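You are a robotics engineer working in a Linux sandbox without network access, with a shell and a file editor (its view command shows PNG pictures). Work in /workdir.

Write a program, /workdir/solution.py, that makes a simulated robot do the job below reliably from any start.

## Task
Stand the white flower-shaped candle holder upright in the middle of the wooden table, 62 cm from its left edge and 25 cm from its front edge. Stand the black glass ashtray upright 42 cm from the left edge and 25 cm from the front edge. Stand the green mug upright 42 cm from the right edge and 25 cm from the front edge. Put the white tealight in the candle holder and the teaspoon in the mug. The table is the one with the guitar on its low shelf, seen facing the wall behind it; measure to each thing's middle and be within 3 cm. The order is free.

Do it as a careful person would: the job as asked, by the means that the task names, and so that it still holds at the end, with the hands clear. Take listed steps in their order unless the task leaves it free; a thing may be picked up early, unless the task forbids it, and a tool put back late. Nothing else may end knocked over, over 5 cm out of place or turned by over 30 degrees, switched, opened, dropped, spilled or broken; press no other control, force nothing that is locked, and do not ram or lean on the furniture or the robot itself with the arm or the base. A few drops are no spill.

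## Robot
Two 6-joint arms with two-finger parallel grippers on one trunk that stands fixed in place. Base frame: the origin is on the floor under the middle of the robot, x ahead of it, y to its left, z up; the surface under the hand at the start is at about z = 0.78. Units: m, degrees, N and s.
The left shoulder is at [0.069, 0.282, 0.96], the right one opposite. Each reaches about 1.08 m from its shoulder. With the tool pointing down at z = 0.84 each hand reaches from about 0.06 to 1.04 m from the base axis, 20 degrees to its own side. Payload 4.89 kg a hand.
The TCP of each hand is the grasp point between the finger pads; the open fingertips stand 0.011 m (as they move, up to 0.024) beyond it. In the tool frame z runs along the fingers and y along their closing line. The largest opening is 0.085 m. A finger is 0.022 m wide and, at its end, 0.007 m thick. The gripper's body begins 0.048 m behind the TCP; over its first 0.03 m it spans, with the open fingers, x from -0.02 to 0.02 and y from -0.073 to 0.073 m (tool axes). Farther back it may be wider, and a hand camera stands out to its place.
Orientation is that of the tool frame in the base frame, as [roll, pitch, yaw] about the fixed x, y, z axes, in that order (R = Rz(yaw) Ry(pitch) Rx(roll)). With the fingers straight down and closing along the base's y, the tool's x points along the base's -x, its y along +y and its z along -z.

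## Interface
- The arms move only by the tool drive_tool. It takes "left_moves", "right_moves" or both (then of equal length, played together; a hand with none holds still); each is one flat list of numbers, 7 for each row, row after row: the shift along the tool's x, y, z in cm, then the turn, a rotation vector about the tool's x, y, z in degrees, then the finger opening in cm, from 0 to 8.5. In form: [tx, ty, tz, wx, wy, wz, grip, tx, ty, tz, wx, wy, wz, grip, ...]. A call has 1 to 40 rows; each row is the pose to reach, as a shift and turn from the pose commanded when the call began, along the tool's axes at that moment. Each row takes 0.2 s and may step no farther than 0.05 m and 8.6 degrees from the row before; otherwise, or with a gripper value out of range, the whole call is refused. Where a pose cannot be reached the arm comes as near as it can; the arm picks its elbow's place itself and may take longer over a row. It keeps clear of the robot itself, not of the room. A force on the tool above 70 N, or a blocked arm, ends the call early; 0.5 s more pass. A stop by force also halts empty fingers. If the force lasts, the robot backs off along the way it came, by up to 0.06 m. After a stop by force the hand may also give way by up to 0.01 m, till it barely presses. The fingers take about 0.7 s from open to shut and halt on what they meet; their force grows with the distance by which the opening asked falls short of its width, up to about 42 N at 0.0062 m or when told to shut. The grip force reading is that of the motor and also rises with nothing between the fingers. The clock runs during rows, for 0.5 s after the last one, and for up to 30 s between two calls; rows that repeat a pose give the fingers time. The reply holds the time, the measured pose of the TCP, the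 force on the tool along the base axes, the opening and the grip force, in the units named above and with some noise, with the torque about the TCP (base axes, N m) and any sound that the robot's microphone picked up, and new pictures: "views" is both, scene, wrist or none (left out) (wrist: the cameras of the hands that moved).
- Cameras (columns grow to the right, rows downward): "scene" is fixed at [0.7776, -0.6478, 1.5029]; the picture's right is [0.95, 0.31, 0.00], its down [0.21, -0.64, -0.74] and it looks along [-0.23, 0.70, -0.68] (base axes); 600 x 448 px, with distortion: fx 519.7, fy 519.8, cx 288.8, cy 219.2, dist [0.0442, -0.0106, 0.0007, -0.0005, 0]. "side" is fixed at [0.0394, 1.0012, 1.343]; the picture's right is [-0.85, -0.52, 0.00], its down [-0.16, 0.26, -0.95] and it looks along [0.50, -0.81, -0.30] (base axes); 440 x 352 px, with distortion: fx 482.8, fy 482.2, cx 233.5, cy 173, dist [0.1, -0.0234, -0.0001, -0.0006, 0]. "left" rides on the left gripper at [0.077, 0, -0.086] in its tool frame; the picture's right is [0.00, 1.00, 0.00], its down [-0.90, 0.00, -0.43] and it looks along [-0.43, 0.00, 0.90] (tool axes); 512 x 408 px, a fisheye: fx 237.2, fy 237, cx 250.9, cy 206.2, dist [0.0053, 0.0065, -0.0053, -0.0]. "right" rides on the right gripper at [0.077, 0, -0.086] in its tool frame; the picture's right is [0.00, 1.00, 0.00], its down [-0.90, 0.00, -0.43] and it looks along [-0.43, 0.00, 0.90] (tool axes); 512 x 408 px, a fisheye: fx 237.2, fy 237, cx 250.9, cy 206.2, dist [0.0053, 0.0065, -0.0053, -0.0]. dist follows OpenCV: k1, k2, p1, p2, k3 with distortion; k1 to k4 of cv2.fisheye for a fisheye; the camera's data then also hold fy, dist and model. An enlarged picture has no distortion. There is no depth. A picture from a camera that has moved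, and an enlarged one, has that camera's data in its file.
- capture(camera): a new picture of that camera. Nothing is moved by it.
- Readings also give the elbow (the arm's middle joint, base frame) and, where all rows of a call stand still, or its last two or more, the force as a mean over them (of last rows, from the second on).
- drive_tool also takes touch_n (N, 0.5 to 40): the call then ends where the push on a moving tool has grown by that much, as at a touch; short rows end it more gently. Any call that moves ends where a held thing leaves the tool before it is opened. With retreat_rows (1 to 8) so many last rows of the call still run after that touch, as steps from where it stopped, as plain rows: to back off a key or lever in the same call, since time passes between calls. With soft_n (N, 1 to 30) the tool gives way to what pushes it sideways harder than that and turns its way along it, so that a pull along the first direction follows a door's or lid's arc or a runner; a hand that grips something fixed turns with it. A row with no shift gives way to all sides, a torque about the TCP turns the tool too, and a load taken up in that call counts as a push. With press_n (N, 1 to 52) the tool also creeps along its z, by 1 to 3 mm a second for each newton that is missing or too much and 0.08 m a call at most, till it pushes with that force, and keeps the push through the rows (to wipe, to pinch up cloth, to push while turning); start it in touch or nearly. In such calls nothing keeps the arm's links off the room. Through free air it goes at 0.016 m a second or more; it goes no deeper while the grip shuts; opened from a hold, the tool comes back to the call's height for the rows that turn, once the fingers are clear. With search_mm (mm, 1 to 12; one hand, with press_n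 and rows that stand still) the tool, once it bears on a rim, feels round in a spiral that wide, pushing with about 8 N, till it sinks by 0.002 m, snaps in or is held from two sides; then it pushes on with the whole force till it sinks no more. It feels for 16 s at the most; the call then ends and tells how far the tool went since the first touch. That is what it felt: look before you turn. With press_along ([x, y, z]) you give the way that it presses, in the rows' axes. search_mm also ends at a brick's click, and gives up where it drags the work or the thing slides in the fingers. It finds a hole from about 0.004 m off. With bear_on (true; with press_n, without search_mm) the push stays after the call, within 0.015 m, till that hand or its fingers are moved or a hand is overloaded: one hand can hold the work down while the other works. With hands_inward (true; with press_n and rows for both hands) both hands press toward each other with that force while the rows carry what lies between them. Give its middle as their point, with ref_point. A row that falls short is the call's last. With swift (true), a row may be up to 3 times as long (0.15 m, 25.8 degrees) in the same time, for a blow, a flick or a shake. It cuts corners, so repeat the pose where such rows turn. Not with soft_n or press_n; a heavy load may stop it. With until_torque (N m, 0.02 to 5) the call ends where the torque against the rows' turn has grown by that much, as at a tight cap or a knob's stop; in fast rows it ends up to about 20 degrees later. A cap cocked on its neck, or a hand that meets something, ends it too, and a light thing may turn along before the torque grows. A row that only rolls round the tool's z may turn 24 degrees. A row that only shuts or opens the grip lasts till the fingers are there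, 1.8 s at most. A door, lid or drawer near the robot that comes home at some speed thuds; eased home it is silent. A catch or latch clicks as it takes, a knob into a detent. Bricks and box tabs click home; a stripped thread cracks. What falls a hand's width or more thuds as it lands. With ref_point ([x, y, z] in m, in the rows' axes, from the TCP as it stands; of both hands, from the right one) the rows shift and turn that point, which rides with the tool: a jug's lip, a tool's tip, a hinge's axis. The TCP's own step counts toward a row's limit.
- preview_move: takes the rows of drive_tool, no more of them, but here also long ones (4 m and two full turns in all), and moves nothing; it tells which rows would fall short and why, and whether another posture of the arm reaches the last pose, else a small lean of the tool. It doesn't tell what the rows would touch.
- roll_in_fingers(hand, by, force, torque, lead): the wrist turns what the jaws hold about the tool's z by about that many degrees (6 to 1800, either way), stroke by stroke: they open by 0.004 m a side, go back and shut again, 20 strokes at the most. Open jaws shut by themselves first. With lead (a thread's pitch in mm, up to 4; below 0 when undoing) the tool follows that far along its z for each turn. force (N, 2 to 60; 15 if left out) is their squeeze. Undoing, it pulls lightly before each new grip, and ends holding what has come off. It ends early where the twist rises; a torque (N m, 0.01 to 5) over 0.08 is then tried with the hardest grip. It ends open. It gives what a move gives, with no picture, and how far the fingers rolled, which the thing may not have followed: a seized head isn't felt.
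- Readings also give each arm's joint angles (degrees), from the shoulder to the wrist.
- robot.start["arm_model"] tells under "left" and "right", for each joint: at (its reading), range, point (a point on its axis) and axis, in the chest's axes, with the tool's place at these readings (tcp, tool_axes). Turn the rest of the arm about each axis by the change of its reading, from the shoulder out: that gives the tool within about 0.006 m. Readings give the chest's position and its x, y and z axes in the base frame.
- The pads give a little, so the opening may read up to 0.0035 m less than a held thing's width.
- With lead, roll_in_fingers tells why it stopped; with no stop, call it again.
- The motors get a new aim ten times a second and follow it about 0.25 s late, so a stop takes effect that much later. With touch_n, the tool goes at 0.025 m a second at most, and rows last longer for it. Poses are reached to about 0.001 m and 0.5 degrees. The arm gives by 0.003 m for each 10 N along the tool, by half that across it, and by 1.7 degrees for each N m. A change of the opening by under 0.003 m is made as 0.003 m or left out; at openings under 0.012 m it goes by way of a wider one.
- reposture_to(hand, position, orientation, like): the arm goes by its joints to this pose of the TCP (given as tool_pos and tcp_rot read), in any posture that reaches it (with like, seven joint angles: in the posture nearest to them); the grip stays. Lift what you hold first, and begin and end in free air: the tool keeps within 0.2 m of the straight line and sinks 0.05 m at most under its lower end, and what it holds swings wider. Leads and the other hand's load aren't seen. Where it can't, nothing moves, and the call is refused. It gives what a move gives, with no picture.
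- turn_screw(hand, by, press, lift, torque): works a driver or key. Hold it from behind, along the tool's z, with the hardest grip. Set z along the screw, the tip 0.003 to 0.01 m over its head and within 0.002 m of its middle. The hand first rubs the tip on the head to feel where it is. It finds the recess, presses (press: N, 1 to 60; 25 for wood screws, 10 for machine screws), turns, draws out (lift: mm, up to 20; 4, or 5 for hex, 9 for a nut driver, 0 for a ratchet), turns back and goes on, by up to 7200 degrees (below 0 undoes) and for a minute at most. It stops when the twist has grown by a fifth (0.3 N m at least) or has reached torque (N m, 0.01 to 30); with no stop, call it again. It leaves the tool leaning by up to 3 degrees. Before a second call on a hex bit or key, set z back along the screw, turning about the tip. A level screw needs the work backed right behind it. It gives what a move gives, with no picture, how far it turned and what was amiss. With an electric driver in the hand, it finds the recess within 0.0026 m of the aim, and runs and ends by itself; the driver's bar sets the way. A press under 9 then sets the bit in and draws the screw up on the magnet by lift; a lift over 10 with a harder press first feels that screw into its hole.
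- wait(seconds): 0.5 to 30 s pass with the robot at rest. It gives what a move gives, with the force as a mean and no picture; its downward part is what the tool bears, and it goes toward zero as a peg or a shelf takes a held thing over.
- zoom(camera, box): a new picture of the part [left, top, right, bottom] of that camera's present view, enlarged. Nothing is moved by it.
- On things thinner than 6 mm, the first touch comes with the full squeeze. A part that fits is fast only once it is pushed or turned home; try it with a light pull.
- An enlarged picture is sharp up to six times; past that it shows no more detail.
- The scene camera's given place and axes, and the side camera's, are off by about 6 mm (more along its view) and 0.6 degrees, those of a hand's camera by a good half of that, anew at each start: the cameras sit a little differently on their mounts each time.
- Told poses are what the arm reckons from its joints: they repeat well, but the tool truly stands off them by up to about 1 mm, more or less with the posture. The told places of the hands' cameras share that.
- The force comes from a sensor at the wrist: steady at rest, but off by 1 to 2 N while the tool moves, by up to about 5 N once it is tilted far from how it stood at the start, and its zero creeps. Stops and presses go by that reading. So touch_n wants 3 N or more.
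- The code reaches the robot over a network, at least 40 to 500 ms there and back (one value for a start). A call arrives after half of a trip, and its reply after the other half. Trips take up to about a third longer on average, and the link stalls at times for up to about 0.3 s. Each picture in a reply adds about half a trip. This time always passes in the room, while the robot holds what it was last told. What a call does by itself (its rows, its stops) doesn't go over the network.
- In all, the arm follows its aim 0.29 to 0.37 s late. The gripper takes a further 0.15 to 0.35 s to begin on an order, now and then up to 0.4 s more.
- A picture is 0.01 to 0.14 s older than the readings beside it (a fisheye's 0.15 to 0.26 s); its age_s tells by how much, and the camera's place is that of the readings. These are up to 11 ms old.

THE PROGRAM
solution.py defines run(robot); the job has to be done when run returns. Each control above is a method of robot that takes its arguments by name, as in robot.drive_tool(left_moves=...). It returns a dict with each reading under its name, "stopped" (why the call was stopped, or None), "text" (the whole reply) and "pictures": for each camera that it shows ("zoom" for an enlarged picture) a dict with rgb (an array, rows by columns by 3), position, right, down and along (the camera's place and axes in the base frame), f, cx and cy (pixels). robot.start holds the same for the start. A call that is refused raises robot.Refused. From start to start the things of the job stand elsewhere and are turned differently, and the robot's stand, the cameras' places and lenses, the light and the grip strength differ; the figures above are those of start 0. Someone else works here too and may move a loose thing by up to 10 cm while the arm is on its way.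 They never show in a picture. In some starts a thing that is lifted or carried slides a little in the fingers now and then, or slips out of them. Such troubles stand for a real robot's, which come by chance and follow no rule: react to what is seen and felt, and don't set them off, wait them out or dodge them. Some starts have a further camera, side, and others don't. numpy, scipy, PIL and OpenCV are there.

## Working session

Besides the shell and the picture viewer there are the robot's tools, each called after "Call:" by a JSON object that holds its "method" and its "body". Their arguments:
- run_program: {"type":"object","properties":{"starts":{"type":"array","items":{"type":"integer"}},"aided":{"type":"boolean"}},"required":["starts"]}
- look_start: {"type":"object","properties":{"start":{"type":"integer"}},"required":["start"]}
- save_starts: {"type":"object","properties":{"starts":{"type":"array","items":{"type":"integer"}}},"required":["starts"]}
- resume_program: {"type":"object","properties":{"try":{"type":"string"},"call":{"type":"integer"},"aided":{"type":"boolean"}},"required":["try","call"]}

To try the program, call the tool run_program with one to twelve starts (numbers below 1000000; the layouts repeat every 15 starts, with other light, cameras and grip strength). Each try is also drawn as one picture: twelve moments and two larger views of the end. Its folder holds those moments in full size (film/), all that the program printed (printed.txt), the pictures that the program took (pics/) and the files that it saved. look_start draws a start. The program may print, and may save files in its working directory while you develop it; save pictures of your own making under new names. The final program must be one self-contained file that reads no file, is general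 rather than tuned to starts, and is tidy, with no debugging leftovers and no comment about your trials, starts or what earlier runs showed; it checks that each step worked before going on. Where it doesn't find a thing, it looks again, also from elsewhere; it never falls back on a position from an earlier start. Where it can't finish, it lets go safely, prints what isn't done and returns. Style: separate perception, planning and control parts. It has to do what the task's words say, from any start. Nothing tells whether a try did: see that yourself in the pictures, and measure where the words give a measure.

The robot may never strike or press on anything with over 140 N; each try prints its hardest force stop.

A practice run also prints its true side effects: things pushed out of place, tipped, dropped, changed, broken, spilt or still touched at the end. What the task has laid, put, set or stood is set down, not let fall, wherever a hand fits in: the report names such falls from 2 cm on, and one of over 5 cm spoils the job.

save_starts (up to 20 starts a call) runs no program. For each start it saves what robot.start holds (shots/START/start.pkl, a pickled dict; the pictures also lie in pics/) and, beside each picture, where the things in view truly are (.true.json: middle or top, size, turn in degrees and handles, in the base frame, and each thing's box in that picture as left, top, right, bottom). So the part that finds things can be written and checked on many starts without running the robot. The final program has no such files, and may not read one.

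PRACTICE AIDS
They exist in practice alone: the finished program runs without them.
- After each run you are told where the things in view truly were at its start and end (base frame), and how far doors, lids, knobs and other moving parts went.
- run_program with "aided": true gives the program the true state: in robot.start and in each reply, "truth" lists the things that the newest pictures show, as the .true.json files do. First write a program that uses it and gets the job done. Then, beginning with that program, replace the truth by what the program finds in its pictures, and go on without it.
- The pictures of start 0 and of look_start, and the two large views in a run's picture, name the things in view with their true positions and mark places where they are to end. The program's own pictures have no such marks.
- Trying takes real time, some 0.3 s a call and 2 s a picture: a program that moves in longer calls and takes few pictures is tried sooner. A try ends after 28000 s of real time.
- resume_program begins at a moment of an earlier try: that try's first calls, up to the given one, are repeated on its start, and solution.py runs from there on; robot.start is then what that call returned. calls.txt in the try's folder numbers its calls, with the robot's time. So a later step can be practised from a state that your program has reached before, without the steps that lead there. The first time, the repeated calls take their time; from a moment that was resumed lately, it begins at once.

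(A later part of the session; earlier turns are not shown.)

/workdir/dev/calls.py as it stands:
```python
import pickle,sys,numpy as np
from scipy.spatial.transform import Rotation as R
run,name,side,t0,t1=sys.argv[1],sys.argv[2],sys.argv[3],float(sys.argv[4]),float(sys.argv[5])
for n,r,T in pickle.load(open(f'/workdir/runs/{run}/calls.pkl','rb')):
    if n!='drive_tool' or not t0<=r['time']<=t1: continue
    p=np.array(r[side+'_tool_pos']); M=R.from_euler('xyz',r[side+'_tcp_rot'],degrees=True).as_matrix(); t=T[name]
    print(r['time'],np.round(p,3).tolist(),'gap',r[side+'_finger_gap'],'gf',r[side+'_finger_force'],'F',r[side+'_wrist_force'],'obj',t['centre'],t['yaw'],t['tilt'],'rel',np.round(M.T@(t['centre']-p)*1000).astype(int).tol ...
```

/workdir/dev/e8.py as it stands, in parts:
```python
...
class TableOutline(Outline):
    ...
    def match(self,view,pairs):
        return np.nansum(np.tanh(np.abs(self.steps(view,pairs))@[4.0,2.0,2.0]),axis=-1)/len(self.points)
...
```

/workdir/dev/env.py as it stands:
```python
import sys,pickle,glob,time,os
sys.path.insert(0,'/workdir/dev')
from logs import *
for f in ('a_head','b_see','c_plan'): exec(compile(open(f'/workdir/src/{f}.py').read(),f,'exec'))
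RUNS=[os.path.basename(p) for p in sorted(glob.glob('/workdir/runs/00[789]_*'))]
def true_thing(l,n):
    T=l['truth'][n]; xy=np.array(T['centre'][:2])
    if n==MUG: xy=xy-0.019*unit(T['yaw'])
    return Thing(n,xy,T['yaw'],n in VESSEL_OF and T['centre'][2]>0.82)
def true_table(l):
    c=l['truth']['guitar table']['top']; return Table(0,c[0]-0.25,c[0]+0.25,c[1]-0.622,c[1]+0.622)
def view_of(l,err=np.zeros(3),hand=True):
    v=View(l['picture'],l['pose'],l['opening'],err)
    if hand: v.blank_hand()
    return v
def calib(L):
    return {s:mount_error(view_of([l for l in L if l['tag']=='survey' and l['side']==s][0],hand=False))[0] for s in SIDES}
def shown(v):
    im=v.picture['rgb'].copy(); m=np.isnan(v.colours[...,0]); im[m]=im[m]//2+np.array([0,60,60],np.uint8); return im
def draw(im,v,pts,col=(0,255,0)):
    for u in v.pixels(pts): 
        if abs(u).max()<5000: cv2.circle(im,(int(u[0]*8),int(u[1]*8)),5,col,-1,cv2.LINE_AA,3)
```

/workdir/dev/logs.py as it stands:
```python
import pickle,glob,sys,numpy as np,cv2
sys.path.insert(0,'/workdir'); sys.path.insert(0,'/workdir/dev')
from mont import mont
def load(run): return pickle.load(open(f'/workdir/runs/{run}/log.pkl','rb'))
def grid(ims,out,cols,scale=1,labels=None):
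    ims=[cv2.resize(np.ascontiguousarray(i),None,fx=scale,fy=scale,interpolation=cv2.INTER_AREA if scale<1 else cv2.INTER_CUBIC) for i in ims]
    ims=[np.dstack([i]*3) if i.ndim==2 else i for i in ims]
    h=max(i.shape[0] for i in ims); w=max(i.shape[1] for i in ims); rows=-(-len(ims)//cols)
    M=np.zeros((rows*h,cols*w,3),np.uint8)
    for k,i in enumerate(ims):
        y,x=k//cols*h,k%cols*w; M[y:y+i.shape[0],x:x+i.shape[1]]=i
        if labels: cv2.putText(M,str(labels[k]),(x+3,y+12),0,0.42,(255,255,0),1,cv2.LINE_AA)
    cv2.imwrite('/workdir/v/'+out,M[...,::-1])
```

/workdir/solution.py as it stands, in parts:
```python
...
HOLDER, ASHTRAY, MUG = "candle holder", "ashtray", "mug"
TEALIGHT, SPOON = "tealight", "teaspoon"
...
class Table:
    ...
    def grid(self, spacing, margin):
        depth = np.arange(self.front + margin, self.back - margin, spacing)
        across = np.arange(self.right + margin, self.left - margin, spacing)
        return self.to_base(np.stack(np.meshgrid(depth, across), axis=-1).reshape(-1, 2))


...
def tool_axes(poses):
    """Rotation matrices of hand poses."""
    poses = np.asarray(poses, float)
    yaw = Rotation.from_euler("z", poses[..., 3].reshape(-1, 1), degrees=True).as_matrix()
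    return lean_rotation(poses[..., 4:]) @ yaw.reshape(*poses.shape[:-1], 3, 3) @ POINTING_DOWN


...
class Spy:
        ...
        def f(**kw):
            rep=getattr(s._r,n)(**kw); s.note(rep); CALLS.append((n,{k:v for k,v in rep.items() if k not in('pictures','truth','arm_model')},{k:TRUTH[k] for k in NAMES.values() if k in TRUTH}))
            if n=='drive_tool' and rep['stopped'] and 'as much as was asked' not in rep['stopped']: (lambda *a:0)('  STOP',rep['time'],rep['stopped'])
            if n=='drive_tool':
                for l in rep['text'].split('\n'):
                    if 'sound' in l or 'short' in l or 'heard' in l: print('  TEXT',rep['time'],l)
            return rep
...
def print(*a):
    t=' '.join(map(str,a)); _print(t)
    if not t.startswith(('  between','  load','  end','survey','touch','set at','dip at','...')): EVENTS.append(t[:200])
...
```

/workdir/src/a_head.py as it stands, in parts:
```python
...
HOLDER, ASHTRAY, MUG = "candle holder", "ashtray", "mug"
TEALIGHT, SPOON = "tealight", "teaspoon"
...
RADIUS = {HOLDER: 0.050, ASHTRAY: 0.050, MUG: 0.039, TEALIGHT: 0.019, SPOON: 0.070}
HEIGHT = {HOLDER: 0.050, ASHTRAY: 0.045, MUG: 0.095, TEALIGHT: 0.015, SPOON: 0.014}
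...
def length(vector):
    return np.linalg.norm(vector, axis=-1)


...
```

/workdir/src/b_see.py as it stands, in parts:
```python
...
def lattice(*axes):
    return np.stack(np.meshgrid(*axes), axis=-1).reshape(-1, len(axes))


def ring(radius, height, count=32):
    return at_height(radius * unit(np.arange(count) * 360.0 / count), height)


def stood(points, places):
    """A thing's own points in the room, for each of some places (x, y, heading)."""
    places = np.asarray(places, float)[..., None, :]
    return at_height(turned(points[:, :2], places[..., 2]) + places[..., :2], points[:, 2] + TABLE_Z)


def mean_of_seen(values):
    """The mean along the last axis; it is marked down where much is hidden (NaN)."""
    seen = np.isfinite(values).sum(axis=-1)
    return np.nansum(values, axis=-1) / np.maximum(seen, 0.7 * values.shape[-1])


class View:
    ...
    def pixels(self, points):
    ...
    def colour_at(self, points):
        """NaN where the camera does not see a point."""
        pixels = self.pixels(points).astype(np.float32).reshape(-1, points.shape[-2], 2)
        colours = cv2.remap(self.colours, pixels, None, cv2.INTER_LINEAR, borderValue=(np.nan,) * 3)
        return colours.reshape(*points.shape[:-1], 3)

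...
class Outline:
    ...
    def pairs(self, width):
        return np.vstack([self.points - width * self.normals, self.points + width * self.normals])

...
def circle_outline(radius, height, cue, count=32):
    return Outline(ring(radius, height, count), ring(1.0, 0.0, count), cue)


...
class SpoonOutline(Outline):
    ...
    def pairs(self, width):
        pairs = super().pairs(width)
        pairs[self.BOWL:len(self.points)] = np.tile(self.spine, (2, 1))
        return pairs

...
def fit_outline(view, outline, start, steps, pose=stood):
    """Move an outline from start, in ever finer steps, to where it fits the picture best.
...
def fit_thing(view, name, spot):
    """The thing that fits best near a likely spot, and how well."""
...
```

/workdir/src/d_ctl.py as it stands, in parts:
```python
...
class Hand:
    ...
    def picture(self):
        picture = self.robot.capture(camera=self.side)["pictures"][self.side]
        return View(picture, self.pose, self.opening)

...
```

```bash
cd /workdir && cat > dev/s7.py <<'E'
exec(open('/workdir/dev/env.py').read())
ims=[];lab=[]
for r in RUNS:
    L=load(r); C=calib(L); out=[]
    for l in L:
        if l['tag'] not in ('load:'+SPOON,'carry:'+MUG,'between:'+SPOON): continue
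        T=l['truth'][SPOON]; R=tool_axes(l['pose']); f=lambda p:np.round(R.T@(np.array(p)-l['pose'][:3])*1000).astype(int).tolist()
        out.append(f"{l['tag'][:4]} {f(T['centre'])} g{l['opening']*1000:.1f}")
        if r in RUNS[1:5] and l['tag'][0]!='b': ims.append(l['picture']['rgb']); lab.append(r+l['tag'])
    print(r,' | '.join(out))
print(T)
grid(ims[:16],'s7.png',4,0.9,lab[:16])
E
python3 dev/s7.py; cat solution.py | tail -60
```

```text
007_start0 betw [38, -1, 18] g27.5 | load [38, 0, 18] g8.9 | carr [37, -1, 18] g8.9 | load [37, 0, 18] g8.4 | load [36, 0, 18] g8.4
008_start1 betw [37, -1, 13] g28.5 | load [37, 0, 14] g8.1 | carr [37, 0, 13] g8.1 | load [36, 0, 13] g8.1 | load [37, 1, 14] g8.1
008_start2 betw [39, 0, 18] g28.1 | load [39, 1, 18] g8.8 | carr [39, 0, 18] g8.8 | load [38, 1, 18] g8.8 | load [37, 1, 17] g8.4
008_start3 betw [38, 0, 18] g28.0 | load [38, 0, 18] g8.4 | carr [38, 0, 18] g8.4 | load [37, 0, 19] g8.4 | load [37, -1, 18] g8.4
008_start4 betw [38, 0, 18] g28.5 | load [38, 0, 18] g8.9 | carr [39, -1, 17] g8.9 | load [37, -1, 17] g8.9 | load [38, -1, 16] g8.5
009_start10 betw [38, -1, 19] g28.4 | load [38, -1, 20] g7.9 | carr [38, -2, 21] g7.9 | load [38, -1, 20] g7.6 | load [38, -1, 20] g7.6
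009_start11 betw [38, 0, 18] g28.1 | load [39, 1, 18] g8.4 | carr [37, 0, 18] g8.4 | load [37, -1, 19] g8.4 | load [37, 0, 17] g8.4
009_start12 betw [39, 0, 17] g27.9 | betw [38, 0, 17] g28.3 | load [37, 0, 17] g8.5 | carr [37, 0, 17] g8.5 | load [37, 0, 17] g8.5 | load [37, 0, 17] g8.5
009_start13 betw [38, 0, 18] g27.7 | load [38, 1, 17] g8.7 | carr [38, 1, 18] g8.7 | load [39, 1, 18] g8.7 | load [37, 0, 12] g8.4
009_start14 betw [39, 0, 18] g28.4 | load [39, 1, 17] g8.8 | carr [38, 0, 18] g8.8 | load [38, 0, 17] g8.8 | load [38, 1, 17] g8.8
009_start5 betw [38, -1, 17] g28.3 | betw [38, 1, 17] g28.3 | betw [38, 0, 17] g28.1 | betw [38, 0, 17] g28.1 | betw [39, 1, 18] g27.6 | load [39, 0, 18] g8.9 | carr [39, -1, 18] g8.9 | load [38, 0, 18] g8.9 | load [39, -1, 17] g8.4
009_start6 betw [37, 0, 17] g27.6
009_start7 betw [38, -1, 18] g28.1 | load [38, 0, 19] g8.3 | betw [38, 0, 17] g28.1 | load [38, 0, 17] g8.3 | carr [38, 0, 17] g8.3 | load [37, -1, 16] g8.3 | load [37, 0, 16] g8.3
009_start8 betw [38, 0, 18] g28.5 | load [38, -1, 18] g8.4 | carr [38, -2, 18] g8.4 | load [38, -2, 18] g8.4 | load [37, -2, 17] g8.4
009_start9 betw [38, 0, 18] g28.1 | load [38, 0, 17] g8.9 | carr [38, 0, 18] g8.9 | load [39, -1, 18] g8.4 | load [37, -1, 17] g8.4
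{'name': 'teaspoon', 'centre': [0.797, -0.188, 0.852], 'size': [0.14, 0.029, 0.014], 'yaw': -171.0, 'tilt': 69, 'foot_top_z': [0.784, 0.92], 'handles': [[0.804, -0.187, 0.87]]}
        for h in s.hands.values():
            v=h.picture(); logv('survey',h,v)
            for n in NAMES.values():
                c=np.array(TRUTH[n]['centre']); cy=TRUTH['guitar table']['top'][1]
                if (c[1]>cy)==(h.side=='left') and (s.n==1 or n in HELD):
                    u=proj(v.picture,c); half=237*0.11/length(c-v.picture['position'])
                    logv('survey_zoom:'+n,h,h.enlarged([int(max(u[0]-half,0)),int(max(u[1]-half,0)),int(min(u[0]+half,512)),int(min(u[1]+half,408))]))
        HELD.clear()
        print('survey',s.hands['left'].reading['time'],{n[:6]:(TRUTH[n]['centre'],TRUTH[n]['tilt']) for n in NAMES.values()})
        return s.world()
    def close_look(s,hand,world,name,held=None):
        logv(('carry:' if held else 'hover:')+str(name),hand,hand.picture())
        if held: s.rel(hand,held,'end'); w=s.world(); w.things[held]=world.things[held]; return w
        return s.world()
    def rel(s,hand,n,tag):
        T=TRUTH[n]; R=tool_axes(hand.pose); f=lambda p:np.round(R.T@(np.array(p)-hand.pose[:3])*1000).astype(int).tolist()
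        print(f"  {tag} {n} {hand.side} t={hand.reading['time']} in hand",f(T['centre']),[f(p) for p in T.get('handles',[])],'tilt',T['tilt'],'relyaw',round(wrap(T['yaw']-hand.pose[3])),'gap',hand.opening,'F',hand.reading[hand.side+'_wrist_force'])
    def last_look(s,hand,world,move):
        logv('runup:'+move.thing.name,hand,hand.picture())
        if length(s.world().things[move.thing.name].xy-move.thing.xy)>0.008: raise Setback('it has been moved')
    def check_between_fingers(s,hand,world,move):
        logv('between:'+move.thing.name,hand,hand.picture()); s.rel(hand,move.thing.name,'between'); HELD.add(move.thing.name)
    def check_load(s,hand,world,move):
        logv('load:'+move.thing.name,hand,hand.picture()); s.rel(hand,move.thing.name,'load')
def run(robot):
    try: Job(Spy(robot)).run()
    finally:
        pickle.dump(LOG,open('log.pkl','wb')); pickle.dump(CALLS,open('calls.pkl','wb')); _print('\n'.join(EVENTS))

def run(robot):
    spy=Spy(robot); job=Job(spy); rng=np.random.default_rng(int(abs(robot.start['left_tool_pos'][0])*1e4))
    job.world=job.eyes.world(); out=[]
    sp=job.world.things[SPOON]
    picks=[p for a in job.planner.arms.values() for p in job.planner.pick_options(job.world,sp,a) if length(p.grip[4:])<1]
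    pick=min(picks,key=lambda m:m.cost); hand=job.hands[pick.arm.side]; idle=job.hands[job.planner.other(pick.arm).side]
    job.travel(idle,idle.arm.rest); hand.asked_opening=0.028
    job.travel(hand,hover_over(hand.arm,pick.pick_pose,0.05)); hand.picture()
    home=pick.pick_pose.copy()
    try:
      for k in range(24):
        T=TRUTH[SPOON]; xy=np.array(T['centre'][:2]); hd=T['yaw']; tilt0=T['tilt']
        lean,d=[(0,0.015),(0,0.021),(20,0.014),(35,0.010),(35,0.018),(20,0.005)][k%6]; mode=rng.choice(['shut','slow']); room=0.0008
        lat=rng.uniform(-0.003,0.003); dy=rng.uniform(-4,4)
        pose=np.array(fingertip_pose(xy-d*unit(hd)+lat*unit(hd+90),hd+180+dy,lean*unit(hd+dy),0.008,room)); pose[2]+=TABLE_Z
        pose[3]=hand.pose[3]+wrap(pose[3]-hand.pose[3])
        hand.follow(np.vstack([in_steps([hand.pose,shifted(pose,UP*0.02)]),in_steps([shifted(pose,UP*0.02),pose],0.007)]))
        if mode=='shut': hand.set_opening(0.0)
        else:
            ops=[2.5,2.2,1.9,1.6,1.3,1.0,0.7]+([0.35,0.0] if mode=='slow' else [0.35])
            hand.asked_opening=ops[-1]/100
            hand.reading=spy.drive_tool(**{hand.side+'_moves':[v for o in ops for v in (0,0,0,0,0,0,o)]})
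        g1,t1,f1=hand.opening,TRUTH[SPOON]['tilt'],hand.reading[hand.side+'_wrist_force'][2]
        hand.send(in_steps([hand.pose,shifted(pose,UP*0.012),shifted(pose,np.array([0.01,0.01,0.012]))],0.006))
        g2,t2,z2=hand.opening,TRUTH[SPOON]['tilt'],TRUTH[SPOON]['centre'][2]
        back=np.array(fingertip_pose(sp.xy-d*unit(sp.heading),home[3],lean*unit(sp.heading),0.008,room+0.001)); back[2]+=TABLE_Z
        if g2>0.001: hand.send(in_steps([hand.pose,shifted(back,UP*0.01),back],0.006))
        hand.set_opening(0.028); hand.send(in_steps([hand.pose,shifted(hand.pose,UP*0.025)],0.012))
        out.append((d,str(mode),lean,lat,dy,tilt0,g1,t1,f1,g2,t2,z2))
    finally:
        pickle.dump(out,open('out.pkl','wb'))
```

View /workdir/v/s7.png

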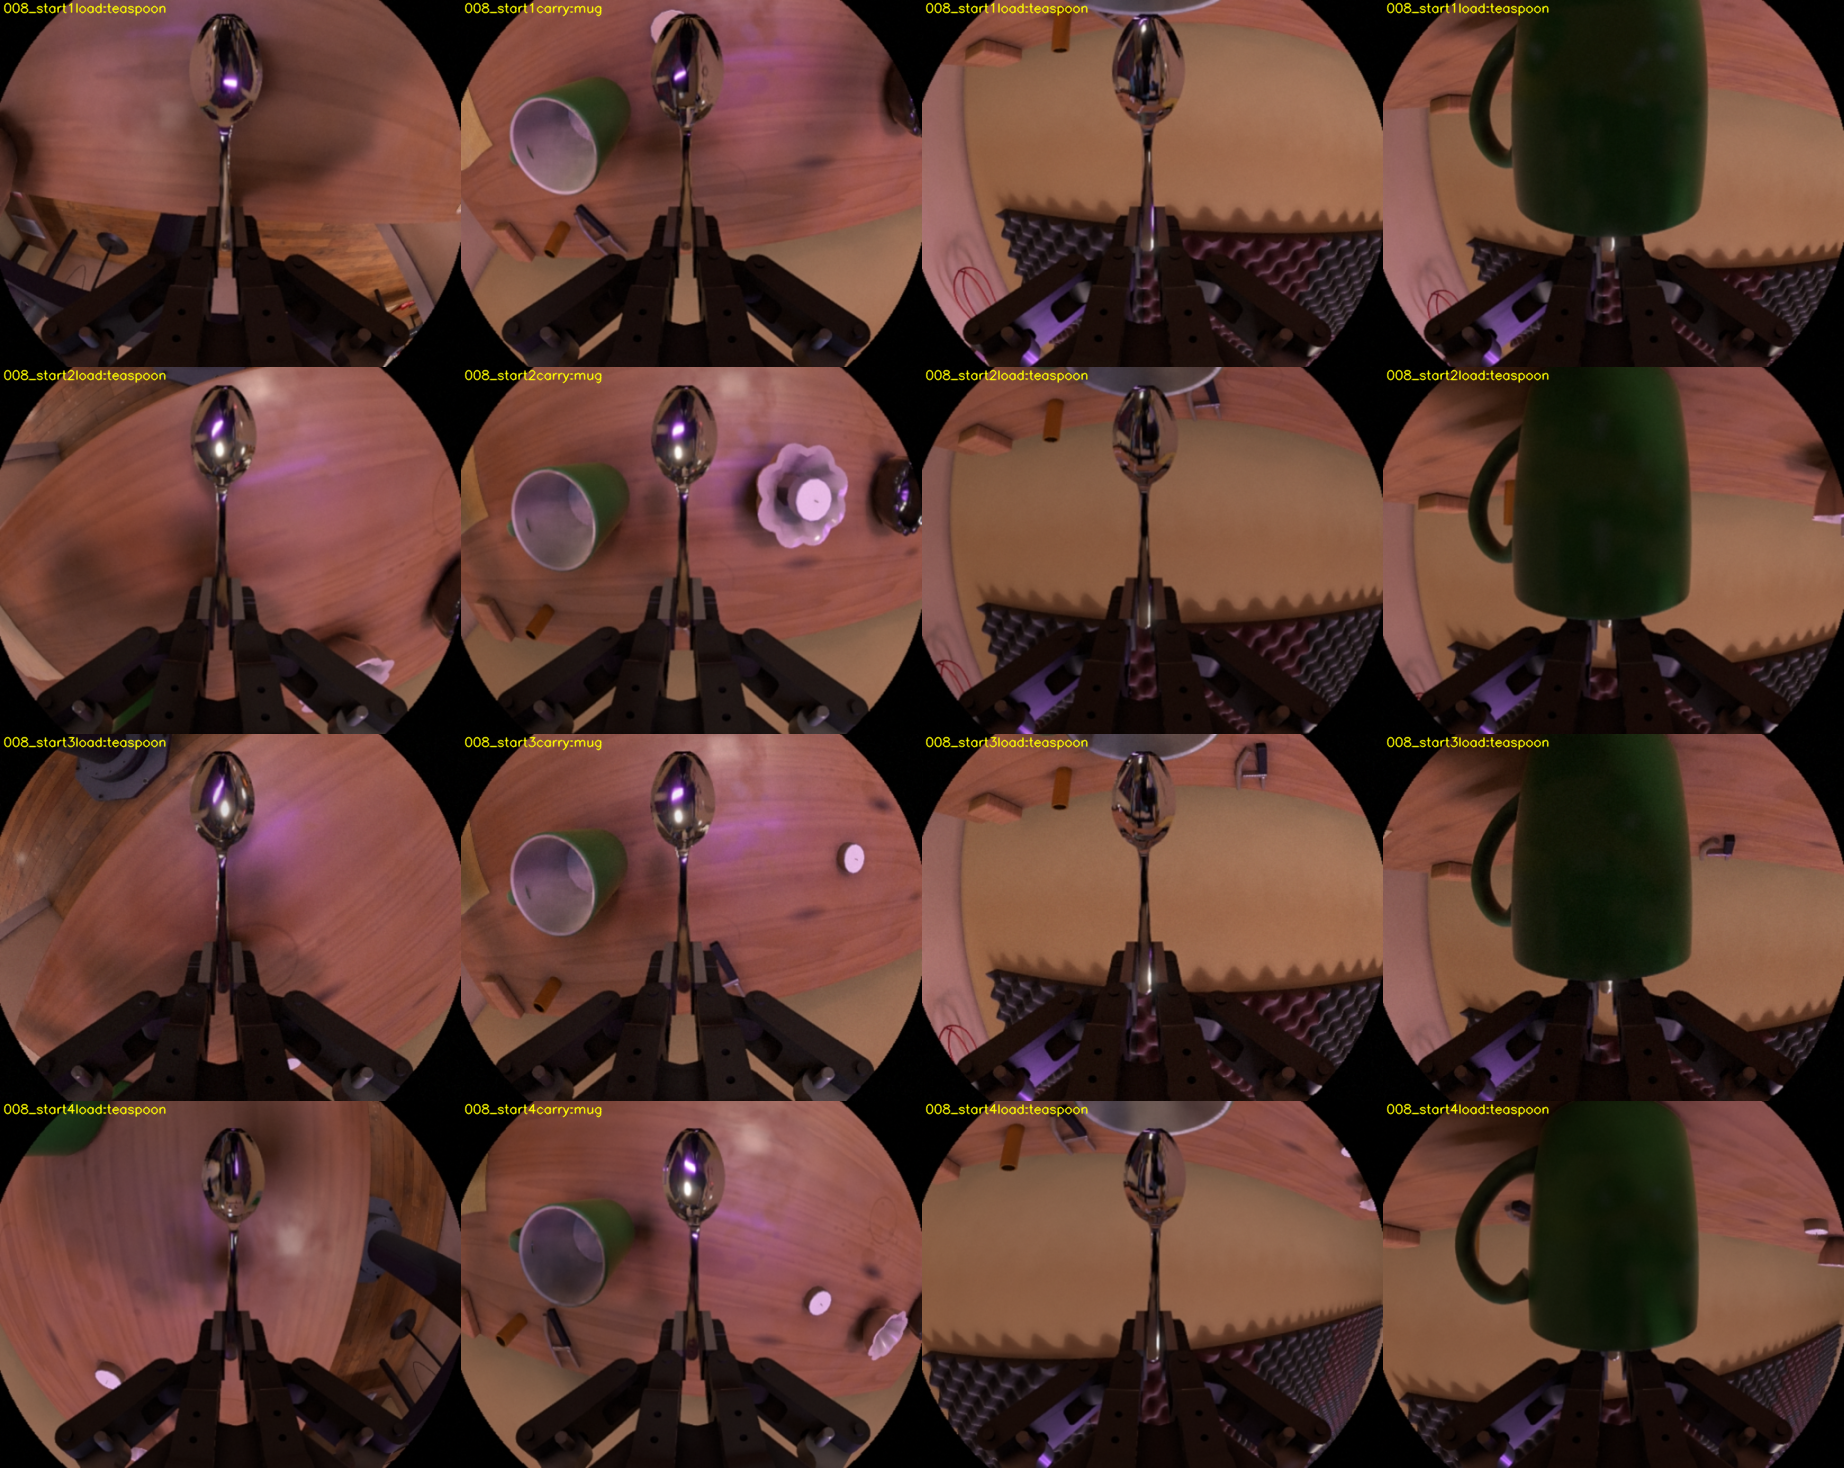

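```bash
cd /workdir && python3 - <<'E'
import pickle,glob,numpy as np
from collections import defaultdict
R=defaultdict(list)
for f in sorted(glob.glob('runs/01[01]_*/out.pkl')):
    for o in pickle.load(open(f,'rb')):
        if f.startswith('runs/011'): d,mode,lean,lat,dy,t0,g1,t1,f1,g2,t2,z2=o
        else:
            if len(R)==0: print(o)
            d,mode,lean=o[0],o[1],0; t0,g1,t1,f1,g2,t2,z2=o[-7:]
        R[t0>90,lean,d].append((round(g2*1000,1),t2))
for k in sorted(R): print(k,R[k])
E
```

```text
(np.float64(0.026), 'slow', np.float64(0.0005), 0.0020167255358921887, 1.549105983533658, 0, 0.0, 18, -0.2, 0.0, 18, 0.787)
(False, 0, np.float64(0.015)) [(7.6, 10), (0.0, 13), (7.6, 2), (7.6, 0), (7.6, 13), (7.6, 12), (7.6, 14), (7.6, 13), (7.6, 1), (7.6, 1), (7.6, 2), (7.6, 5), (7.6, 19), (7.6, 1), (7.6, 1), (7.6, 10), (7.6, 3), (7.0, 3), (7.8, 12), (7.8, 2), (7.8, 5), (7.8, 3), (7.8, 17), (7.8, 13), (7.0, 1), (7.0, 0), (7.0, 4), (7.0, 3), (7.0, 0), (7.0, 5), (7.8, 9), (7.6, 5), (7.6, 6), (7.6, 11), (7.6, 1), (7.6, 8), (7.8, 2), (7.8, 2), (7.0, 6), (7.8, 13), (7.7, 0), (7.2, 1), (7.2, 14)]
(False, 0, 0.021) [(7.6, 4), (7.9, 11), (7.6, 13), (7.9, 1), (7.9, 5), (8.1, 0), (7.8, 1), (7.8, 5), (7.8, 13), (7.9, 0), (7.6, 2), (7.5, 13)]
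(False, 0, np.float64(0.026)) [(0.0, 18), (8.1, 6), (7.9, 17), (7.9, 15), (7.9, 14), (7.9, 18), (7.9, 14), (8.3, 1), (7.9, 6), (7.9, 0), (7.9, 1), (7.9, 14), (8.3, 9), (0.0, 0), (8.1, 6), (8.1, 1), (8.1, 3), (8.1, 3), (8.1, 0), (8.1, 14), (8.1, 14), (0.0, 0), (8.1, 1), (8.1, 1), (8.1, 4), (8.1, 3)]
(False, 0, np.float64(0.038)) [(2.7, 90), (2.4, 92), (2.4, 92), (2.9, 89), (2.5, 86), (7.9, 7), (2.5, 87), (2.5, 86), (8.6, 6), (2.9, 87), (8.3, 1), (2.9, 92), (2.9, 91), (0.0, 13), (8.6, 6), (8.9, 5), (8.9, 8), (3.0, 88), (8.9, 7), (8.9, 1), (8.5, 1), (4.1, 18), (3.0, 93), (8.9, 0), (8.9, 1), (8.9, 0)]
(False, 0, np.float64(0.048)) [(8.4, 4), (3.2, 86), (3.6, 86), (8.3, 1), (4.0, 0), (0.0, 5), (0.0, 18), (9.4, 5), (2.5, 85), (3.6, 86), (3.6, 87), (0.0, 13), (3.6, 86), (4.0, 0), (0.0, 0), (8.3, 3), (4.0, 0), (0.0, 0), (0.0, 0), (8.9, 8), (9.2, 5), (9.2, 6), (0.0, 0), (9.2, 5), (9.2, 6), (8.9, 19), (9.2, 4), (0.0, 0)]
(False, 0, np.float64(0.057)) [(0.0, 18), (0.0, 5), (2.5, 0), (0.0, 18), (0.0, 0), (0.0, 0), (0.0, 5), (4.1, 5), (0.0, 18), (4.1, 5), (0.0, 5), (0.0, 13), (0.0, 0), (0.0, 0), (0.0, 5), (4.1, 0), (0.0, 0), (8.9, 5)]
(False, 20, 0.005) [(6.9, 9), (6.9, 1), (6.9, 3), (6.9, 11), (6.7, 5), (6.7, 6), (6.7, 7), (6.7, 9)]
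(False, 20, 0.014) [(7.6, 13), (7.6, 0), (7.6, 1), (7.6, 7), (7.0, 0), (7.0, 6), (0.0, 5), (7.0, 13), (7.6, 8), (7.5, 14)]
(False, 35, 0.01) [(7.3, 12), (7.3, 0), (7.3, 3), (7.3, 9), (7.0, 2), (7.0, 5), (7.0, 8), (7.0, 13)]
(False, 35, 0.018) [(7.6, 13), (7.6, 1), (7.6, 0), (7.6, 13), (7.8, 5), (7.8, 6), (7.8, 5), (7.8, 13)]
```

```bash
cd /workdir && grep -h -B1 "^touch" runs/00[89]_*/printed.txt | grep touch | awk '{printf "%.1f ", $2*1000}'; echo; grep -h "^set at" runs/00[89]_*/printed.txt | awk '{printf "%.1f/%.1f ", $3*1000,$4*1000}'; echo;  grep -h "^dip at" runs/00[89]_*/printed.txt | awk '{printf "%.1f ", $3*1000}'; echo; python3 - <<'E'
import pickle,numpy as np,glob
for f in sorted(glob.glob('runs/009_*/calls.pkl')):
    C=pickle.load(open(f,'rb')); prev=None
    for i,(n,r,T) in enumerate(C):
        if prev:
            for k in T:
                if k in prev and np.linalg.norm(np.subtract(T[k]['centre'],prev[k]['centre'])[:2])>0.02:
                    d=[min(np.linalg.norm(np.subtract(C[j][1][s+'_tool_pos'],prev[k]['centre'])) for s in('left','right')) for j in (i-1,i)]
                    g=[r[s+'_finger_force'] for s in('left','right')]
                    if max(g)<5: print(f[5:16],r['time'],n,k,prev[k]['centre'],T[k]['centre'],prev[k]['yaw'],T[k]['yaw'],np.round(d,3))
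        prev=T
E
grep -h "STOP\|TEXT" runs/00[89]_*/printed.txt | cut -c1-220 | sort | uniq | head -20
```

```text
-1.0 -6.3 -6.4 -1.4 -1.9 -7.4 -1.1 -6.5 -0.3 -6.5 -7.0 -6.8 -1.7 -1.6 -1.5 -6.6 -6.1 -1.1 -1.3 -1.5 -1.5 -1.4 -1.1 -1.3 -5.9 -5.8 -0.7 -1.1 -1.2 -6.3 -1.5 -6.6 -1.4 -6.6 
-0.1/0.0 1.1/0.0 -0.2/-0.3 -0.1/0.0 9.3/0.4 3.8/0.0 -0.1/0.0 0.2/0.0 1.5/0.0 -3.0/-4.6 0.1/0.0 0.1/0.0 2.2/0.0 -0.4/0.0 1.1/0.0 -0.4/0.0 1.4/0.0 0.3/0.0 0.2/0.0 -0.0/0.0 0.2/-0.5 -0.2/0.0 1.3/0.0 -0.2/0.0 1.8/0.0 -1.3/-4.0 0.1/0.0 -0.2/0.0 0.8/-0.8 0.3/0.0 2.0/0.0 -0.1/0.0 2.6/0.0 -2.1/-4.5 1.7/0.0 -0.6/-1.7 -0.1/0.0 -0.6/0.0 0.9/-0.4 0.2/0.0 8.5/0.0 0.1/0.0 1.0/0.0 0.2/-0.3 0.1/0.0 0.7/0.0 1.1/0.0 -3.0/-5.4 -0.5/-0.9 0.3/0.0 1.7/0.0 0.2/0.0 4.3/0.0 -0.6/0.0 
15.5 -1.1 -1.0 -1.1 -0.8 -1.6 1.2 -6.8 -0.6 -0.8 1.5 -1.9 -1.0 
  STOP 144.2 stopped in row 9 (left hand): the arm was blocked (forearm on something outside); the commanded pose is now the measured one
  STOP 147.0 stopped in row 11 (left hand): the arm was blocked (forearm on something outside); the commanded pose is now the measured one
  STOP 192.6 stopped in row 4 (right hand): the held thing left the tool; the commanded pose is now the measured one
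  STOP 71.9 stopped in row 29 (right hand): the held thing left the tool; the commanded pose is now the measured one
  TEXT 149.8 right hand out of reach, approached as far as the arm can: row 4 (row 4: the arm would meet the other arm; short by 0.03 m and 0.0 degrees)
  TEXT 197.8 left hand out of reach, approached as far as the arm can: row 5 (row 5: the arm would meet the other arm; short by 0.017 m and 1.0 degrees)
  TEXT 65.2 heard: thudTraceback (most recent call last):
  File "<stdin>", line 8, in <module>
  File "<stdin>", line 8, in <genexpr>
KeyError: 'left_tool_pos'
```

```bash
cd /workdir && python3 dev/calls.py 009_start5 teaspoon right 0 400 | grep -n "as much" | head -20; python3 dev/calls.py 009_start9 tealight left 100 400 | tail -32 | cut -c1-200; head -c 1500 runs/009_start9/calls.txt
```

```text
95:247.6 [0.42, -0.398, 1.16] gap 0.0847 gf 0.0 F [0.6, 1.1, -0.5] obj [0.804, -0.292, 0.848] -173.0 62 rel [-385, 107, 310] stopped in row 3 (left hand): the force on the tool changed by as much
104:272.4 [0.42, -0.4, 1.158] gap 0.0847 gf 0.1 F [0.4, 0.2, 0.2] obj [0.804, -0.292, 0.848] -173.0 62 rel [-383, 108, 312] stopped in row 9 (left hand): the force on the tool changed by as much
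105:273.8 [0.42, -0.4, 1.158] gap 0.0847 gf 0.1 F [0.6, 0.1, 0.2] obj [0.804, -0.292, 0.848] -173.0 62 rel [-383, 108, 312] stopped in row 3 (left hand): the force on the tool changed by as much
112:292.3 [0.42, -0.399, 1.158] gap 0.0847 gf 0.0 F [0.5, 0.7, 0.1] obj [0.804, -0.292, 0.848] -173.0 62 rel [-383, 108, 312] stopped in row 3 (left hand): the force on the tool changed by as much
126:329.9 [0.421, -0.399, 1.16] gap 0.0847 gf 0.1 F [0.0, -0.1, -0.4] obj [0.804, -0.292, 0.848] -173.0 62 rel [-382, 105, 313] stopped in row 3 (left hand): the force on the tool changed by as much
150.5 [0.768, 0.41, 0.921] gap 0.0364 gf 0.0 F [-0.1, -0.1, 0.7] obj [0.708, -0.021, 0.787] 178.0 0 rel [61, -432, 132] 
152.4 [0.768, 0.409, 0.872] gap 0.0364 gf 0.0 F [0.4, -0.2, 0.2] obj [0.708, -0.021, 0.787] 178.0 0 rel [60, -429, 87] 
155.7 [0.768, 0.409, 0.824] gap 0.0364 gf 0.1 F [0.6, -0.6, 0.5] obj [0.708, -0.021, 0.787] 178.0 0 rel [61, -430, 34] 
157.8 [0.768, 0.409, 0.824] gap 0.0103 gf 29.1 F [0.2, -0.3, 1.0] obj [0.708, -0.021, 0.787] 178.0 0 rel [60, -430, 35] 
159.4 [0.768, 0.409, 0.847] gap 0.0103 gf 29.2 F [0.9, -0.6, -3.3] obj [0.708, -0.021, 0.787] 178.0 0 rel [61, -430, 63] 
164.9 [0.789, 0.159, 0.848] gap 0.0103 gf 29.0 F [0.5, -0.5, -4.0] obj [0.708, -0.021, 0.787] 178.0 0 rel [80, -181, 60] 
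166.4 [0.789, 0.159, 0.847] gap 0.0103 gf 29.1 F [0.2, -1.1, -3.9] obj [0.708, -0.021, 0.787] 178.0 0 rel [82, -180, 61] 
169.6 [0.79, 0.159, 0.828] gap 0.0103 gf 28.9 F [-0.1, -0.7, -3.3] obj [0.708, -0.021, 0.787] 178.0 0 rel [83, -180, 41] stopped in row 12 (left hand): the force on the tool changed by as muc
171.0 [0.79, 0.159, 0.827] gap 0.0103 gf 29.0 F [0.1, -0.8, -1.7] obj [0.708, -0.021, 0.787] 178.0 0 rel [83, -180, 40] stopped in row 3 (left hand): the force on the tool changed by as much
172.9 [0.79, 0.159, 0.827] gap 0.036 gf 0.1 F [0.0, -0.8, 0.3] obj [0.708, -0.021, 0.787] 178.0 0 rel [83, -180, 40] 
174.8 [0.79, 0.159, 0.878] gap 0.036 gf 0.0 F [-0.1, -0.1, 0.2] obj [0.708, -0.021, 0.787] 178.0 0 rel [83, -180, 90] 
177.9 [0.631, 0.272, 1.18] gap 0.0848 gf 0.1 F [-0.9, -0.6, -0.2] obj [0.708, -0.021, 0.787] 178.0 0 rel [6, -292, 402] 
180.4 [0.631, 0.272, 1.18] gap 0.0848 gf 0.2 F [-1.3, -0.7, -0.1] obj [0.708, -0.021, 0.787] 178.0 0 rel [5, -292, 401] 
184.4 [0.419, 0.398, 1.16] gap 0.0848 gf 0.1 F [0.2, -0.9, 0.1] obj [0.708, -0.021, 0.787] 178.0 0 rel [-288, -418, 375] 
187.3 [0.419, 0.398, 1.16] gap 0.0848 gf 0.1 F [0.4, -0.1, 0.4] obj [0.708, -0.021, 0.787] 178.0 0 rel [-289, -420, 372] 
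189.9 [0.419, 0.398, 1.16] gap 0.0848 gf 0.1 F [0.3, -0.6, 0.1] obj [0.708, -0.021, 0.787] 178.0 0 rel [-289, -420, 372] 
192.9 [0.419, 0.398, 1.16] gap 0.0848 gf 0.1 F [0.2, -0.6, 0.5] obj [0.708, -0.021, 0.787] 178.0 0 rel [-289, -420, 372] 
195.6 [0.419, 0.398, 1.16] gap 0.0848 gf 0.0 F [0.4, -0.3, 0.4] obj [0.708, -0.021, 0.787] 178.0 0 rel [-289, -420, 372] stopped in row 10 (right hand): the force on the tool changed by as mu
196.9 [0.419, 0.398, 1.16] gap 0.0848 gf 0.1 F [0.5, -0.4, 0.8] obj [0.708, -0.021, 0.787] 178.0 0 rel [-289, -420, 372] stopped in row 3 (right hand): the force on the tool changed by as muc
198.0 [0.419, 0.398, 1.16] gap 0.0848 gf 0.1 F [0.5, -0.1, 0.2] obj [0.708, -0.021, 0.787] 178.0 0 rel [-289, -420, 372] 
200.8 [0.419, 0.398, 1.16] gap 0.0848 gf 0.1 F [0.4, -0.4, 0.4] obj [0.708, -0.022, 0.788] 178.0 1 rel [-289, -421, 371] 
203.4 [0.419, 0.398, 1.16] gap 0.0848 gf 0.1 F [0.5, -0.7, 0.3] obj [0.707, -0.021, 0.857] 178.0 1 rel [-288, -419, 302] 
207.1 [0.419, 0.398, 1.16] gap 0.0848 gf 0.1 F [0.2, -0.4, 0.4] obj [0.838, 0.013, 0.857] 178.0 1 rel [-419, -385, 302] 
209.4 [0.419, 0.398, 1.16] gap 0.0848 gf 0.1 F [0.3, -0.7, 0.1] obj [0.79, 0.001, 0.858] 178.0 1 rel [-371, -397, 301] 
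212.6 [0.419, 0.398, 1.16] gap 0.0848 gf 0.2 F [0.1, -0.7, 0.2] obj [0.79, 0.0, 0.838] 178.0 2 rel [-371, -398, 321] stopped in row 12 (right hand): the force on the tool changed by as mu
213.9 [0.419, 0.398, 1.16] gap 0.0848 gf 0.2 F [0.3, -0.6, 0.1] obj [0.79, 0.0, 0.838] 178.0 2 rel [-371, -398, 321] stopped in row 3 (right hand): the force on the tool changed by as muc
216.0 [0.419, 0.398, 1.16] gap 0.0848 gf 0.0 F [0.2, -0.7, 0.2] obj [0.79, 0.001, 0.837] 178.0 0 rel [-371, -397, 322] 
217.9 [0.419, 0.398, 1.16] gap 0.0848 gf 0.1 F [0.3, -0.7, -0.2] obj [0.79, 0.001, 0.837] 178.0 0 rel [-371, -397, 322] 
220.2 [0.63, 0.27, 1.179] gap 0.0848 gf 0.1 F [-0.1, -1.0, -0.2] obj [0.79, 0.001, 0.837] 178.0 0 rel [-88, -270, 367] 
223.7 [0.63, 0.27, 1.179] gap 0.0848 gf 0.2 F [-0.4, -0.8, 0.1] obj [0.79, 0.001, 0.837] 178.0 0 rel [-87, -270, 367] 
227.1 [0.419, 0.398, 1.16] gap 0.0848 gf 0.0 F [0.0, -0.7, 0.5] obj [0.79, 0.001, 0.837] 178.0 0 rel [-368, -398, 325] 
229.4 [0.419, 0.398, 1.159] gap 0.0848 gf 0.2 F [-0.7, -1.3, 0.5] obj [0.79, 0.001, 0.837] 178.0 0 rel [-369, -398, 322] 
1 1.4 s drive_tool
2 3.5 s drive_tool
3 3.7 s capture
4 4.1 s zoom
5 4.5 s zoom
6 4.9 s capture
7 5.3 s zoom
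8 5.7 s zoom
9 6.0 s zoom
10 12.4 s drive_tool
11 15.5 s drive_tool
12 15.8 s capture
13 17.0 s drive_tool
14 17.3 s capture
15 20.5 s drive_tool
16 20.8 s capture
17 22.6 s drive_tool
18 24.6 s drive_tool
19 24.8 s capture
20 31.0 s drive_tool
21 31.3 s capture
22 32.5 s drive_tool
23 36.1 s drive_tool
24 37.4 s drive_tool
25 37.6 s capture
26 39.9 s drive_tool
27 41.8 s drive_tool
28 44.0 s drive_tool
29 46.9 s drive_tool
30 47.2 s capture
31 47.6 s capture
32 48.0 s zoom
33 53.9 s drive_tool
34 57.0 s drive_tool
35 57.2 s capture
36 59.1 s drive_tool
37 59.4 s capture
38 62.2 s drive_tool
39 64.2 s drive_tool
40 65.5 s drive_tool
41 66.6 s drive_tool
42 66.9 s capture
43 68.5 s drive_tool
44 72.4 s drive_tool
45 72.7 s capture
46 74.1 s drive_tool
47 74.3 s capture
48 79.0 s drive_tool
49 79.2 s capture
50 82.4 s drive_tool
51 85.1 s drive_tool
52 87.8 s drive_tool
53 89.2 s drive_tool
54 89.4 s capture
55 91.0 s drive_tool
56 93.3 s drive_tool
57 95.6 s drive_tool
58 99.2 s drive_tool
59 99.4 s capture
60 99.8 s capture
61 100.2 s zoom
62 104.2 s drive_tool
63 108.7 s drive_tool
64 109.0 s capture
65 110.8 s drive_tool
66 111.0 s capture
67 115.3 s drive_tool
68 115.5 s capture
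69 117.8 s drive_tool
70 119.5 s drive_tool
71 119.8 s capture
72 124.8 s drive_tool
73 125.1 s capture
74 126.3 s drive_tool
75 130.0 s drive_tool
76 131.3 s drive_tool
77 131.5 s capture
7
```

```bash
cd /workdir && python3 - <<'E'
import pickle,numpy as np,glob
for f in sorted(glob.glob('runs/009_*/calls.pkl')):
    C=[c for c in pickle.load(open(f,'rb')) if 'left_tool_pos' in c[1]]; prev=None
    for i,(n,r,T) in enumerate(C):
        if prev:
            for k in T:
                if k in prev and np.linalg.norm(np.subtract(T[k]['centre'],prev[k]['centre'])[:2])>0.02:
                    d=[min(np.linalg.norm(np.subtract(C[j][1][s+'_tool_pos'],prev[k]['centre'])) for s in('left','right')) for j in (i-1,i)]
                    g=[r[s+'_finger_force'] for s in('left','right')]
                    if max(g)<5: print(f[5:16],r['time'],n,k,prev[k]['centre'],T[k]['centre'],prev[k]['yaw'],T[k]['yaw'],np.round(d,3))
        prev=T
print(C[-1][1]['text'])
E
python3 - <<'E'
import pickle
s=pickle.load(open('/workdir/shots/0/start.pkl','rb')); print(s.keys()); print(s['text'][:1500])
E
```

```text
009_start11 93.5 drive_tool tealight [0.701, -0.199, 0.787] [0.629, -0.149, 0.787] -176.0 179.0 [0.068 0.024]
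009_start12 65.2 drive_tool teaspoon [0.756, -0.148, 0.887] [0.774, -0.111, 0.788] -81.0 -65.0 [0.042 0.042]
009_start14 100.3 drive_tool candle holder [0.645, 0.024, 0.805] [0.631, -0.032, 0.805] 89.0 90.0 [0.134 0.081]
009_start5/ 74.2 drive_tool teaspoon [0.799, -0.027, 0.813] [0.814, -0.054, 0.787] -176.0 -157.0 [0.041 0.041]
009_start8/ 145.9 drive_tool ashtray [0.896, 0.378, 0.802] [0.929, 0.336, 0.802] -21.0 -22.0 [0.125 0.082]
time: 229.4
left_tool_pos: [0.4193, 0.398, 1.1594]
left_tcp_rot: [-179.9, -0.1, -179.7]
left_wrist_force: [-0.7, -1.3, 0.5]
left_ft_torque: [0.18, -0.1, -0.01]
left_finger_gap: 0.0848
left_finger_force: 0.2
left_joint angles: [-18.4, -21.4, 0.0, 104.7, 83.2, 90.0, -18.0]
left_elbow: [-0.0849, 0.364, 1.3559]
right_tool_pos: [0.42, -0.3988, 1.1606]
right_tcp_rot: [-179.7, 0.2, -179.8]
right_wrist_force: [0.2, 0.1, -0.6]
right_ft_torque: [-0.01, 0.02, 0.01]
right_finger_gap: 0.0852
right_finger_force: 0.1
right_joint angles: [-18.2, -21.4, 0.0, 104.6, 83.4, 90.3, -18.5]
right_elbow: [-0.0851, -0.3651, 1.356]
right joints allow a turn about the tool's z of: [190.0, -150.0]
chest position: [-0.0003, -0.0, 0.9599]
chest axes: [[1.0, -0.0001, -0.0001], [0.0001, 1.0, 0.0001], [0.0001, -0.0001, 1.0]]
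dict_keys(['stopped', 'text', 'time', 'left_tool_pos', 'left_tcp_rot', 'left_wrist_force', 'left_ft_torque', 'left_finger_gap', 'left_finger_force', 'left_joint angles', 'left_elbow', 'right_tool_pos', 'right_tcp_rot', 'right_wrist_force', 'right_ft_torque', 'right_finger_gap', 'right_finger_force', 'right_joint angles', 'right_elbow', 'chest position', 'chest axes', 'pictures', 'arm_model'])
time: 0.0
left_tool_pos: [0.6608, 0.3264, 1.0904]
left_tcp_rot: [-180.0, 0.0, -180.0]
left_wrist_force: [0.0, 0.0, 0.0]
left_ft_torque: [0.0, 0.0, 0.0]
left_finger_gap: 0.0853
left_finger_force: 0.0
left_joint angles: [-3.9, 14.0, 0.0, 81.8, 95.9, 90.0, -3.9]
left_elbow: [0.1629, 0.42, 1.3719]
right_tool_pos: [0.5148, -0.2216, 1.1781]
right_tcp_rot: [180.0, -0.1, 180.0]
right_wrist_force: [0.0, 0.0, 0.0]
right_ft_torque: [0.0, 0.0, 0.0]
right_finger_gap: 0.0853
right_finger_force: 0.0
right_joint angles: [7.9, -1.6, 0.0, 86.5, 84.8, 90.0, 7.9]
right_elbow: [0.047, -0.415, 1.385]
chest position: [0.0001, 0.0, 0.96]
chest axes: [[1.0, -0.0002, 0.0], [0.0002, 1.0, 0.0], [0.0, 0.0, 1.0]]
```

```bash
cd /workdir && cat > dev/s8.py <<'E'
exec(open('/workdir/dev/env.py').read())
from collections import defaultdict
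def spoon_in_mug(view, mug):
    out = np.linspace(0.018, 0.050, 16)
    spine = np.column_stack([out, 0 * out, HEIGHT[MUG] + 1.9 * (out - 0.035)])
    near = np.arange(-3, 4) * 0.003
    places = mug.place * [1, 1, 0] + lattice(near, near, np.arange(0, 360, 4.0))
    middle, left, right = (view.colour_at(stood(spine + [0, side, 0], places)) for side in (0, 0.008, -0.008))
    st=lambda d: np.tanh(np.abs(d)@[0.0,1.0,2.5]-4*np.maximum(d[...,0]-0.25,0))
    matches = mean_of_seen(np.minimum(st(middle - left), st(middle - right))-np.tanh(np.abs(left-right)@[1.5,0.5,1.0]))
    return places[matches.argmax()], matches.max(), spine
def tealight_in_holder(view, holder):
    outline = circle_outline(RADIUS[TEALIGHT], HEIGHT[HOLDER] + HEIGHT[TEALIGHT], np.array([0,0,3.0]))
    near = np.arange(-4, 5) * 0.004
    trials = holder.place + lattice(near, near, [0.0])
    start = trials[outline.match(view, stood(outline.pairs(0.004), trials)).argmax()]
    return (*fit_outline(view, outline, start, [0.001, 0.001, 0]),outline.points)
R=defaultdict(list); ims=[];lab=[]
for r in RUNS:
    L=load(r); C=calib(L); last=None
    for l in L:
        kind,_,n=l['tag'].partition(':')
        if kind=='survey': last=l
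        if kind not in('survey_zoom','survey'): continue
        v=view_of(l,C[l['side']],hand=False); sv=view_of(last,C[l['side']])
        for ves,inn,f in ((MUG,SPOON,spoon_in_mug),(HOLDER,TEALIGHT,tealight_in_holder)):
            ins=true_thing(l,inn).inside; T=true_thing(l,ves)
            if kind=='survey_zoom' and not (n==ves or n==inn and ins): continue
            if length(T.xy-v.position[:2])>0.45: continue
            V,_=fit_thing(sv,ves,T.xy); p,m,pts=f(v,V); R[kind,ves,bool(ins)].append(m)
            if kind=='survey_zoom' and (m<0.45 if ins else m>0.25):
                im=shown(v); draw(im,v,stood(pts,p)); ims.append(cv2.resize(im,(512,512))); lab.append(f'{r} {m:.2f}')
for k in sorted(R): print(k,len(R[k]),np.round(np.percentile(R[k],[0,10,50,90,100]),2))
if ims: grid(ims[:21],'s8.png',7,0.55,lab)
E
python3 dev/s8.py
```

```text
('survey', 'candle holder', False) 112 [0.09 0.3  0.41 0.44 0.47]
('survey', 'candle holder', True) 44 [0.8  0.81 0.83 0.86 0.87]
('survey', 'mug', False) 65 [0.02 0.06 0.22 0.41 0.56]
('survey', 'mug', True) 45 [0.39 0.43 0.55 0.7  0.76]
('survey_zoom', 'candle holder', False) 29 [0.14 0.18 0.24 0.31 0.33]
('survey_zoom', 'candle holder', True) 14 [0.47 0.48 0.51 0.54 0.55]
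('survey_zoom', 'mug', False) 31 [0.1  0.14 0.3  0.43 0.49]
('survey_zoom', 'mug', True) 14 [0.29 0.35 0.44 0.65 0.71]
```

```bash
cd /workdir && cat > dev/s9.py <<'E'
exec(open('/workdir/dev/env.py').read())
from collections import defaultdict
RIM=circle_outline(0.0385,0.0945,np.array([0,2.0,2.0]),48)
R=defaultdict(list); ims=[];lab=[]
for r in RUNS:
    L=load(r); C=calib(L); last=None
    for l in L:
        kind,_,n=l['tag'].partition(':')
        if kind=='survey': last=l
        if kind not in('survey_zoom',): continue
        v=view_of(l,C[l['side']],hand=False); sv=view_of(last,C[l['side']])
        ins=true_thing(l,SPOON).inside; T=true_thing(l,MUG)
        if not (n==MUG or n==SPOON and ins): continue
        V,_=fit_thing(sv,MUG,T.xy); p,m=fit_outline(v,RIM,V.place,[0.001,0.001,0])
        P=np.stack([stood(ring(rad,0.0945,180),p) for rad in np.arange(0.015,0.06,0.001)])
        c=v.colour_at(P); px=v.pixels(P).astype(np.float32); im=cv2.remap(v.picture['rgb'],px,None,cv2.INTER_LINEAR)
        prof=c[20:24,:,2].mean(0); notch=(ndimage.median_filter(prof,25,mode='wrap')-ndimage.uniform_filter1d(prof,3,mode='wrap'))
        R[bool(ins)].append(notch.max()); ims.append(np.clip(im*1.5,0,255).astype(np.uint8)); lab.append(f'{m:.2f} {notch.max():.2f} {np.round((p[:2]-T.xy)*1000)}')
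for k in sorted(R): print(k,len(R[k]),np.round(np.percentile(R[k],[0,10,50,90,100]),2))
grid(ims,'s9.png',4,2.5,lab)
E
python3 dev/s9.py
```

```text
False 31 [0.04 0.06 0.12 0.19 0.22]
True 14 [0.53 0.55 0.73 1.17 1.18]
```

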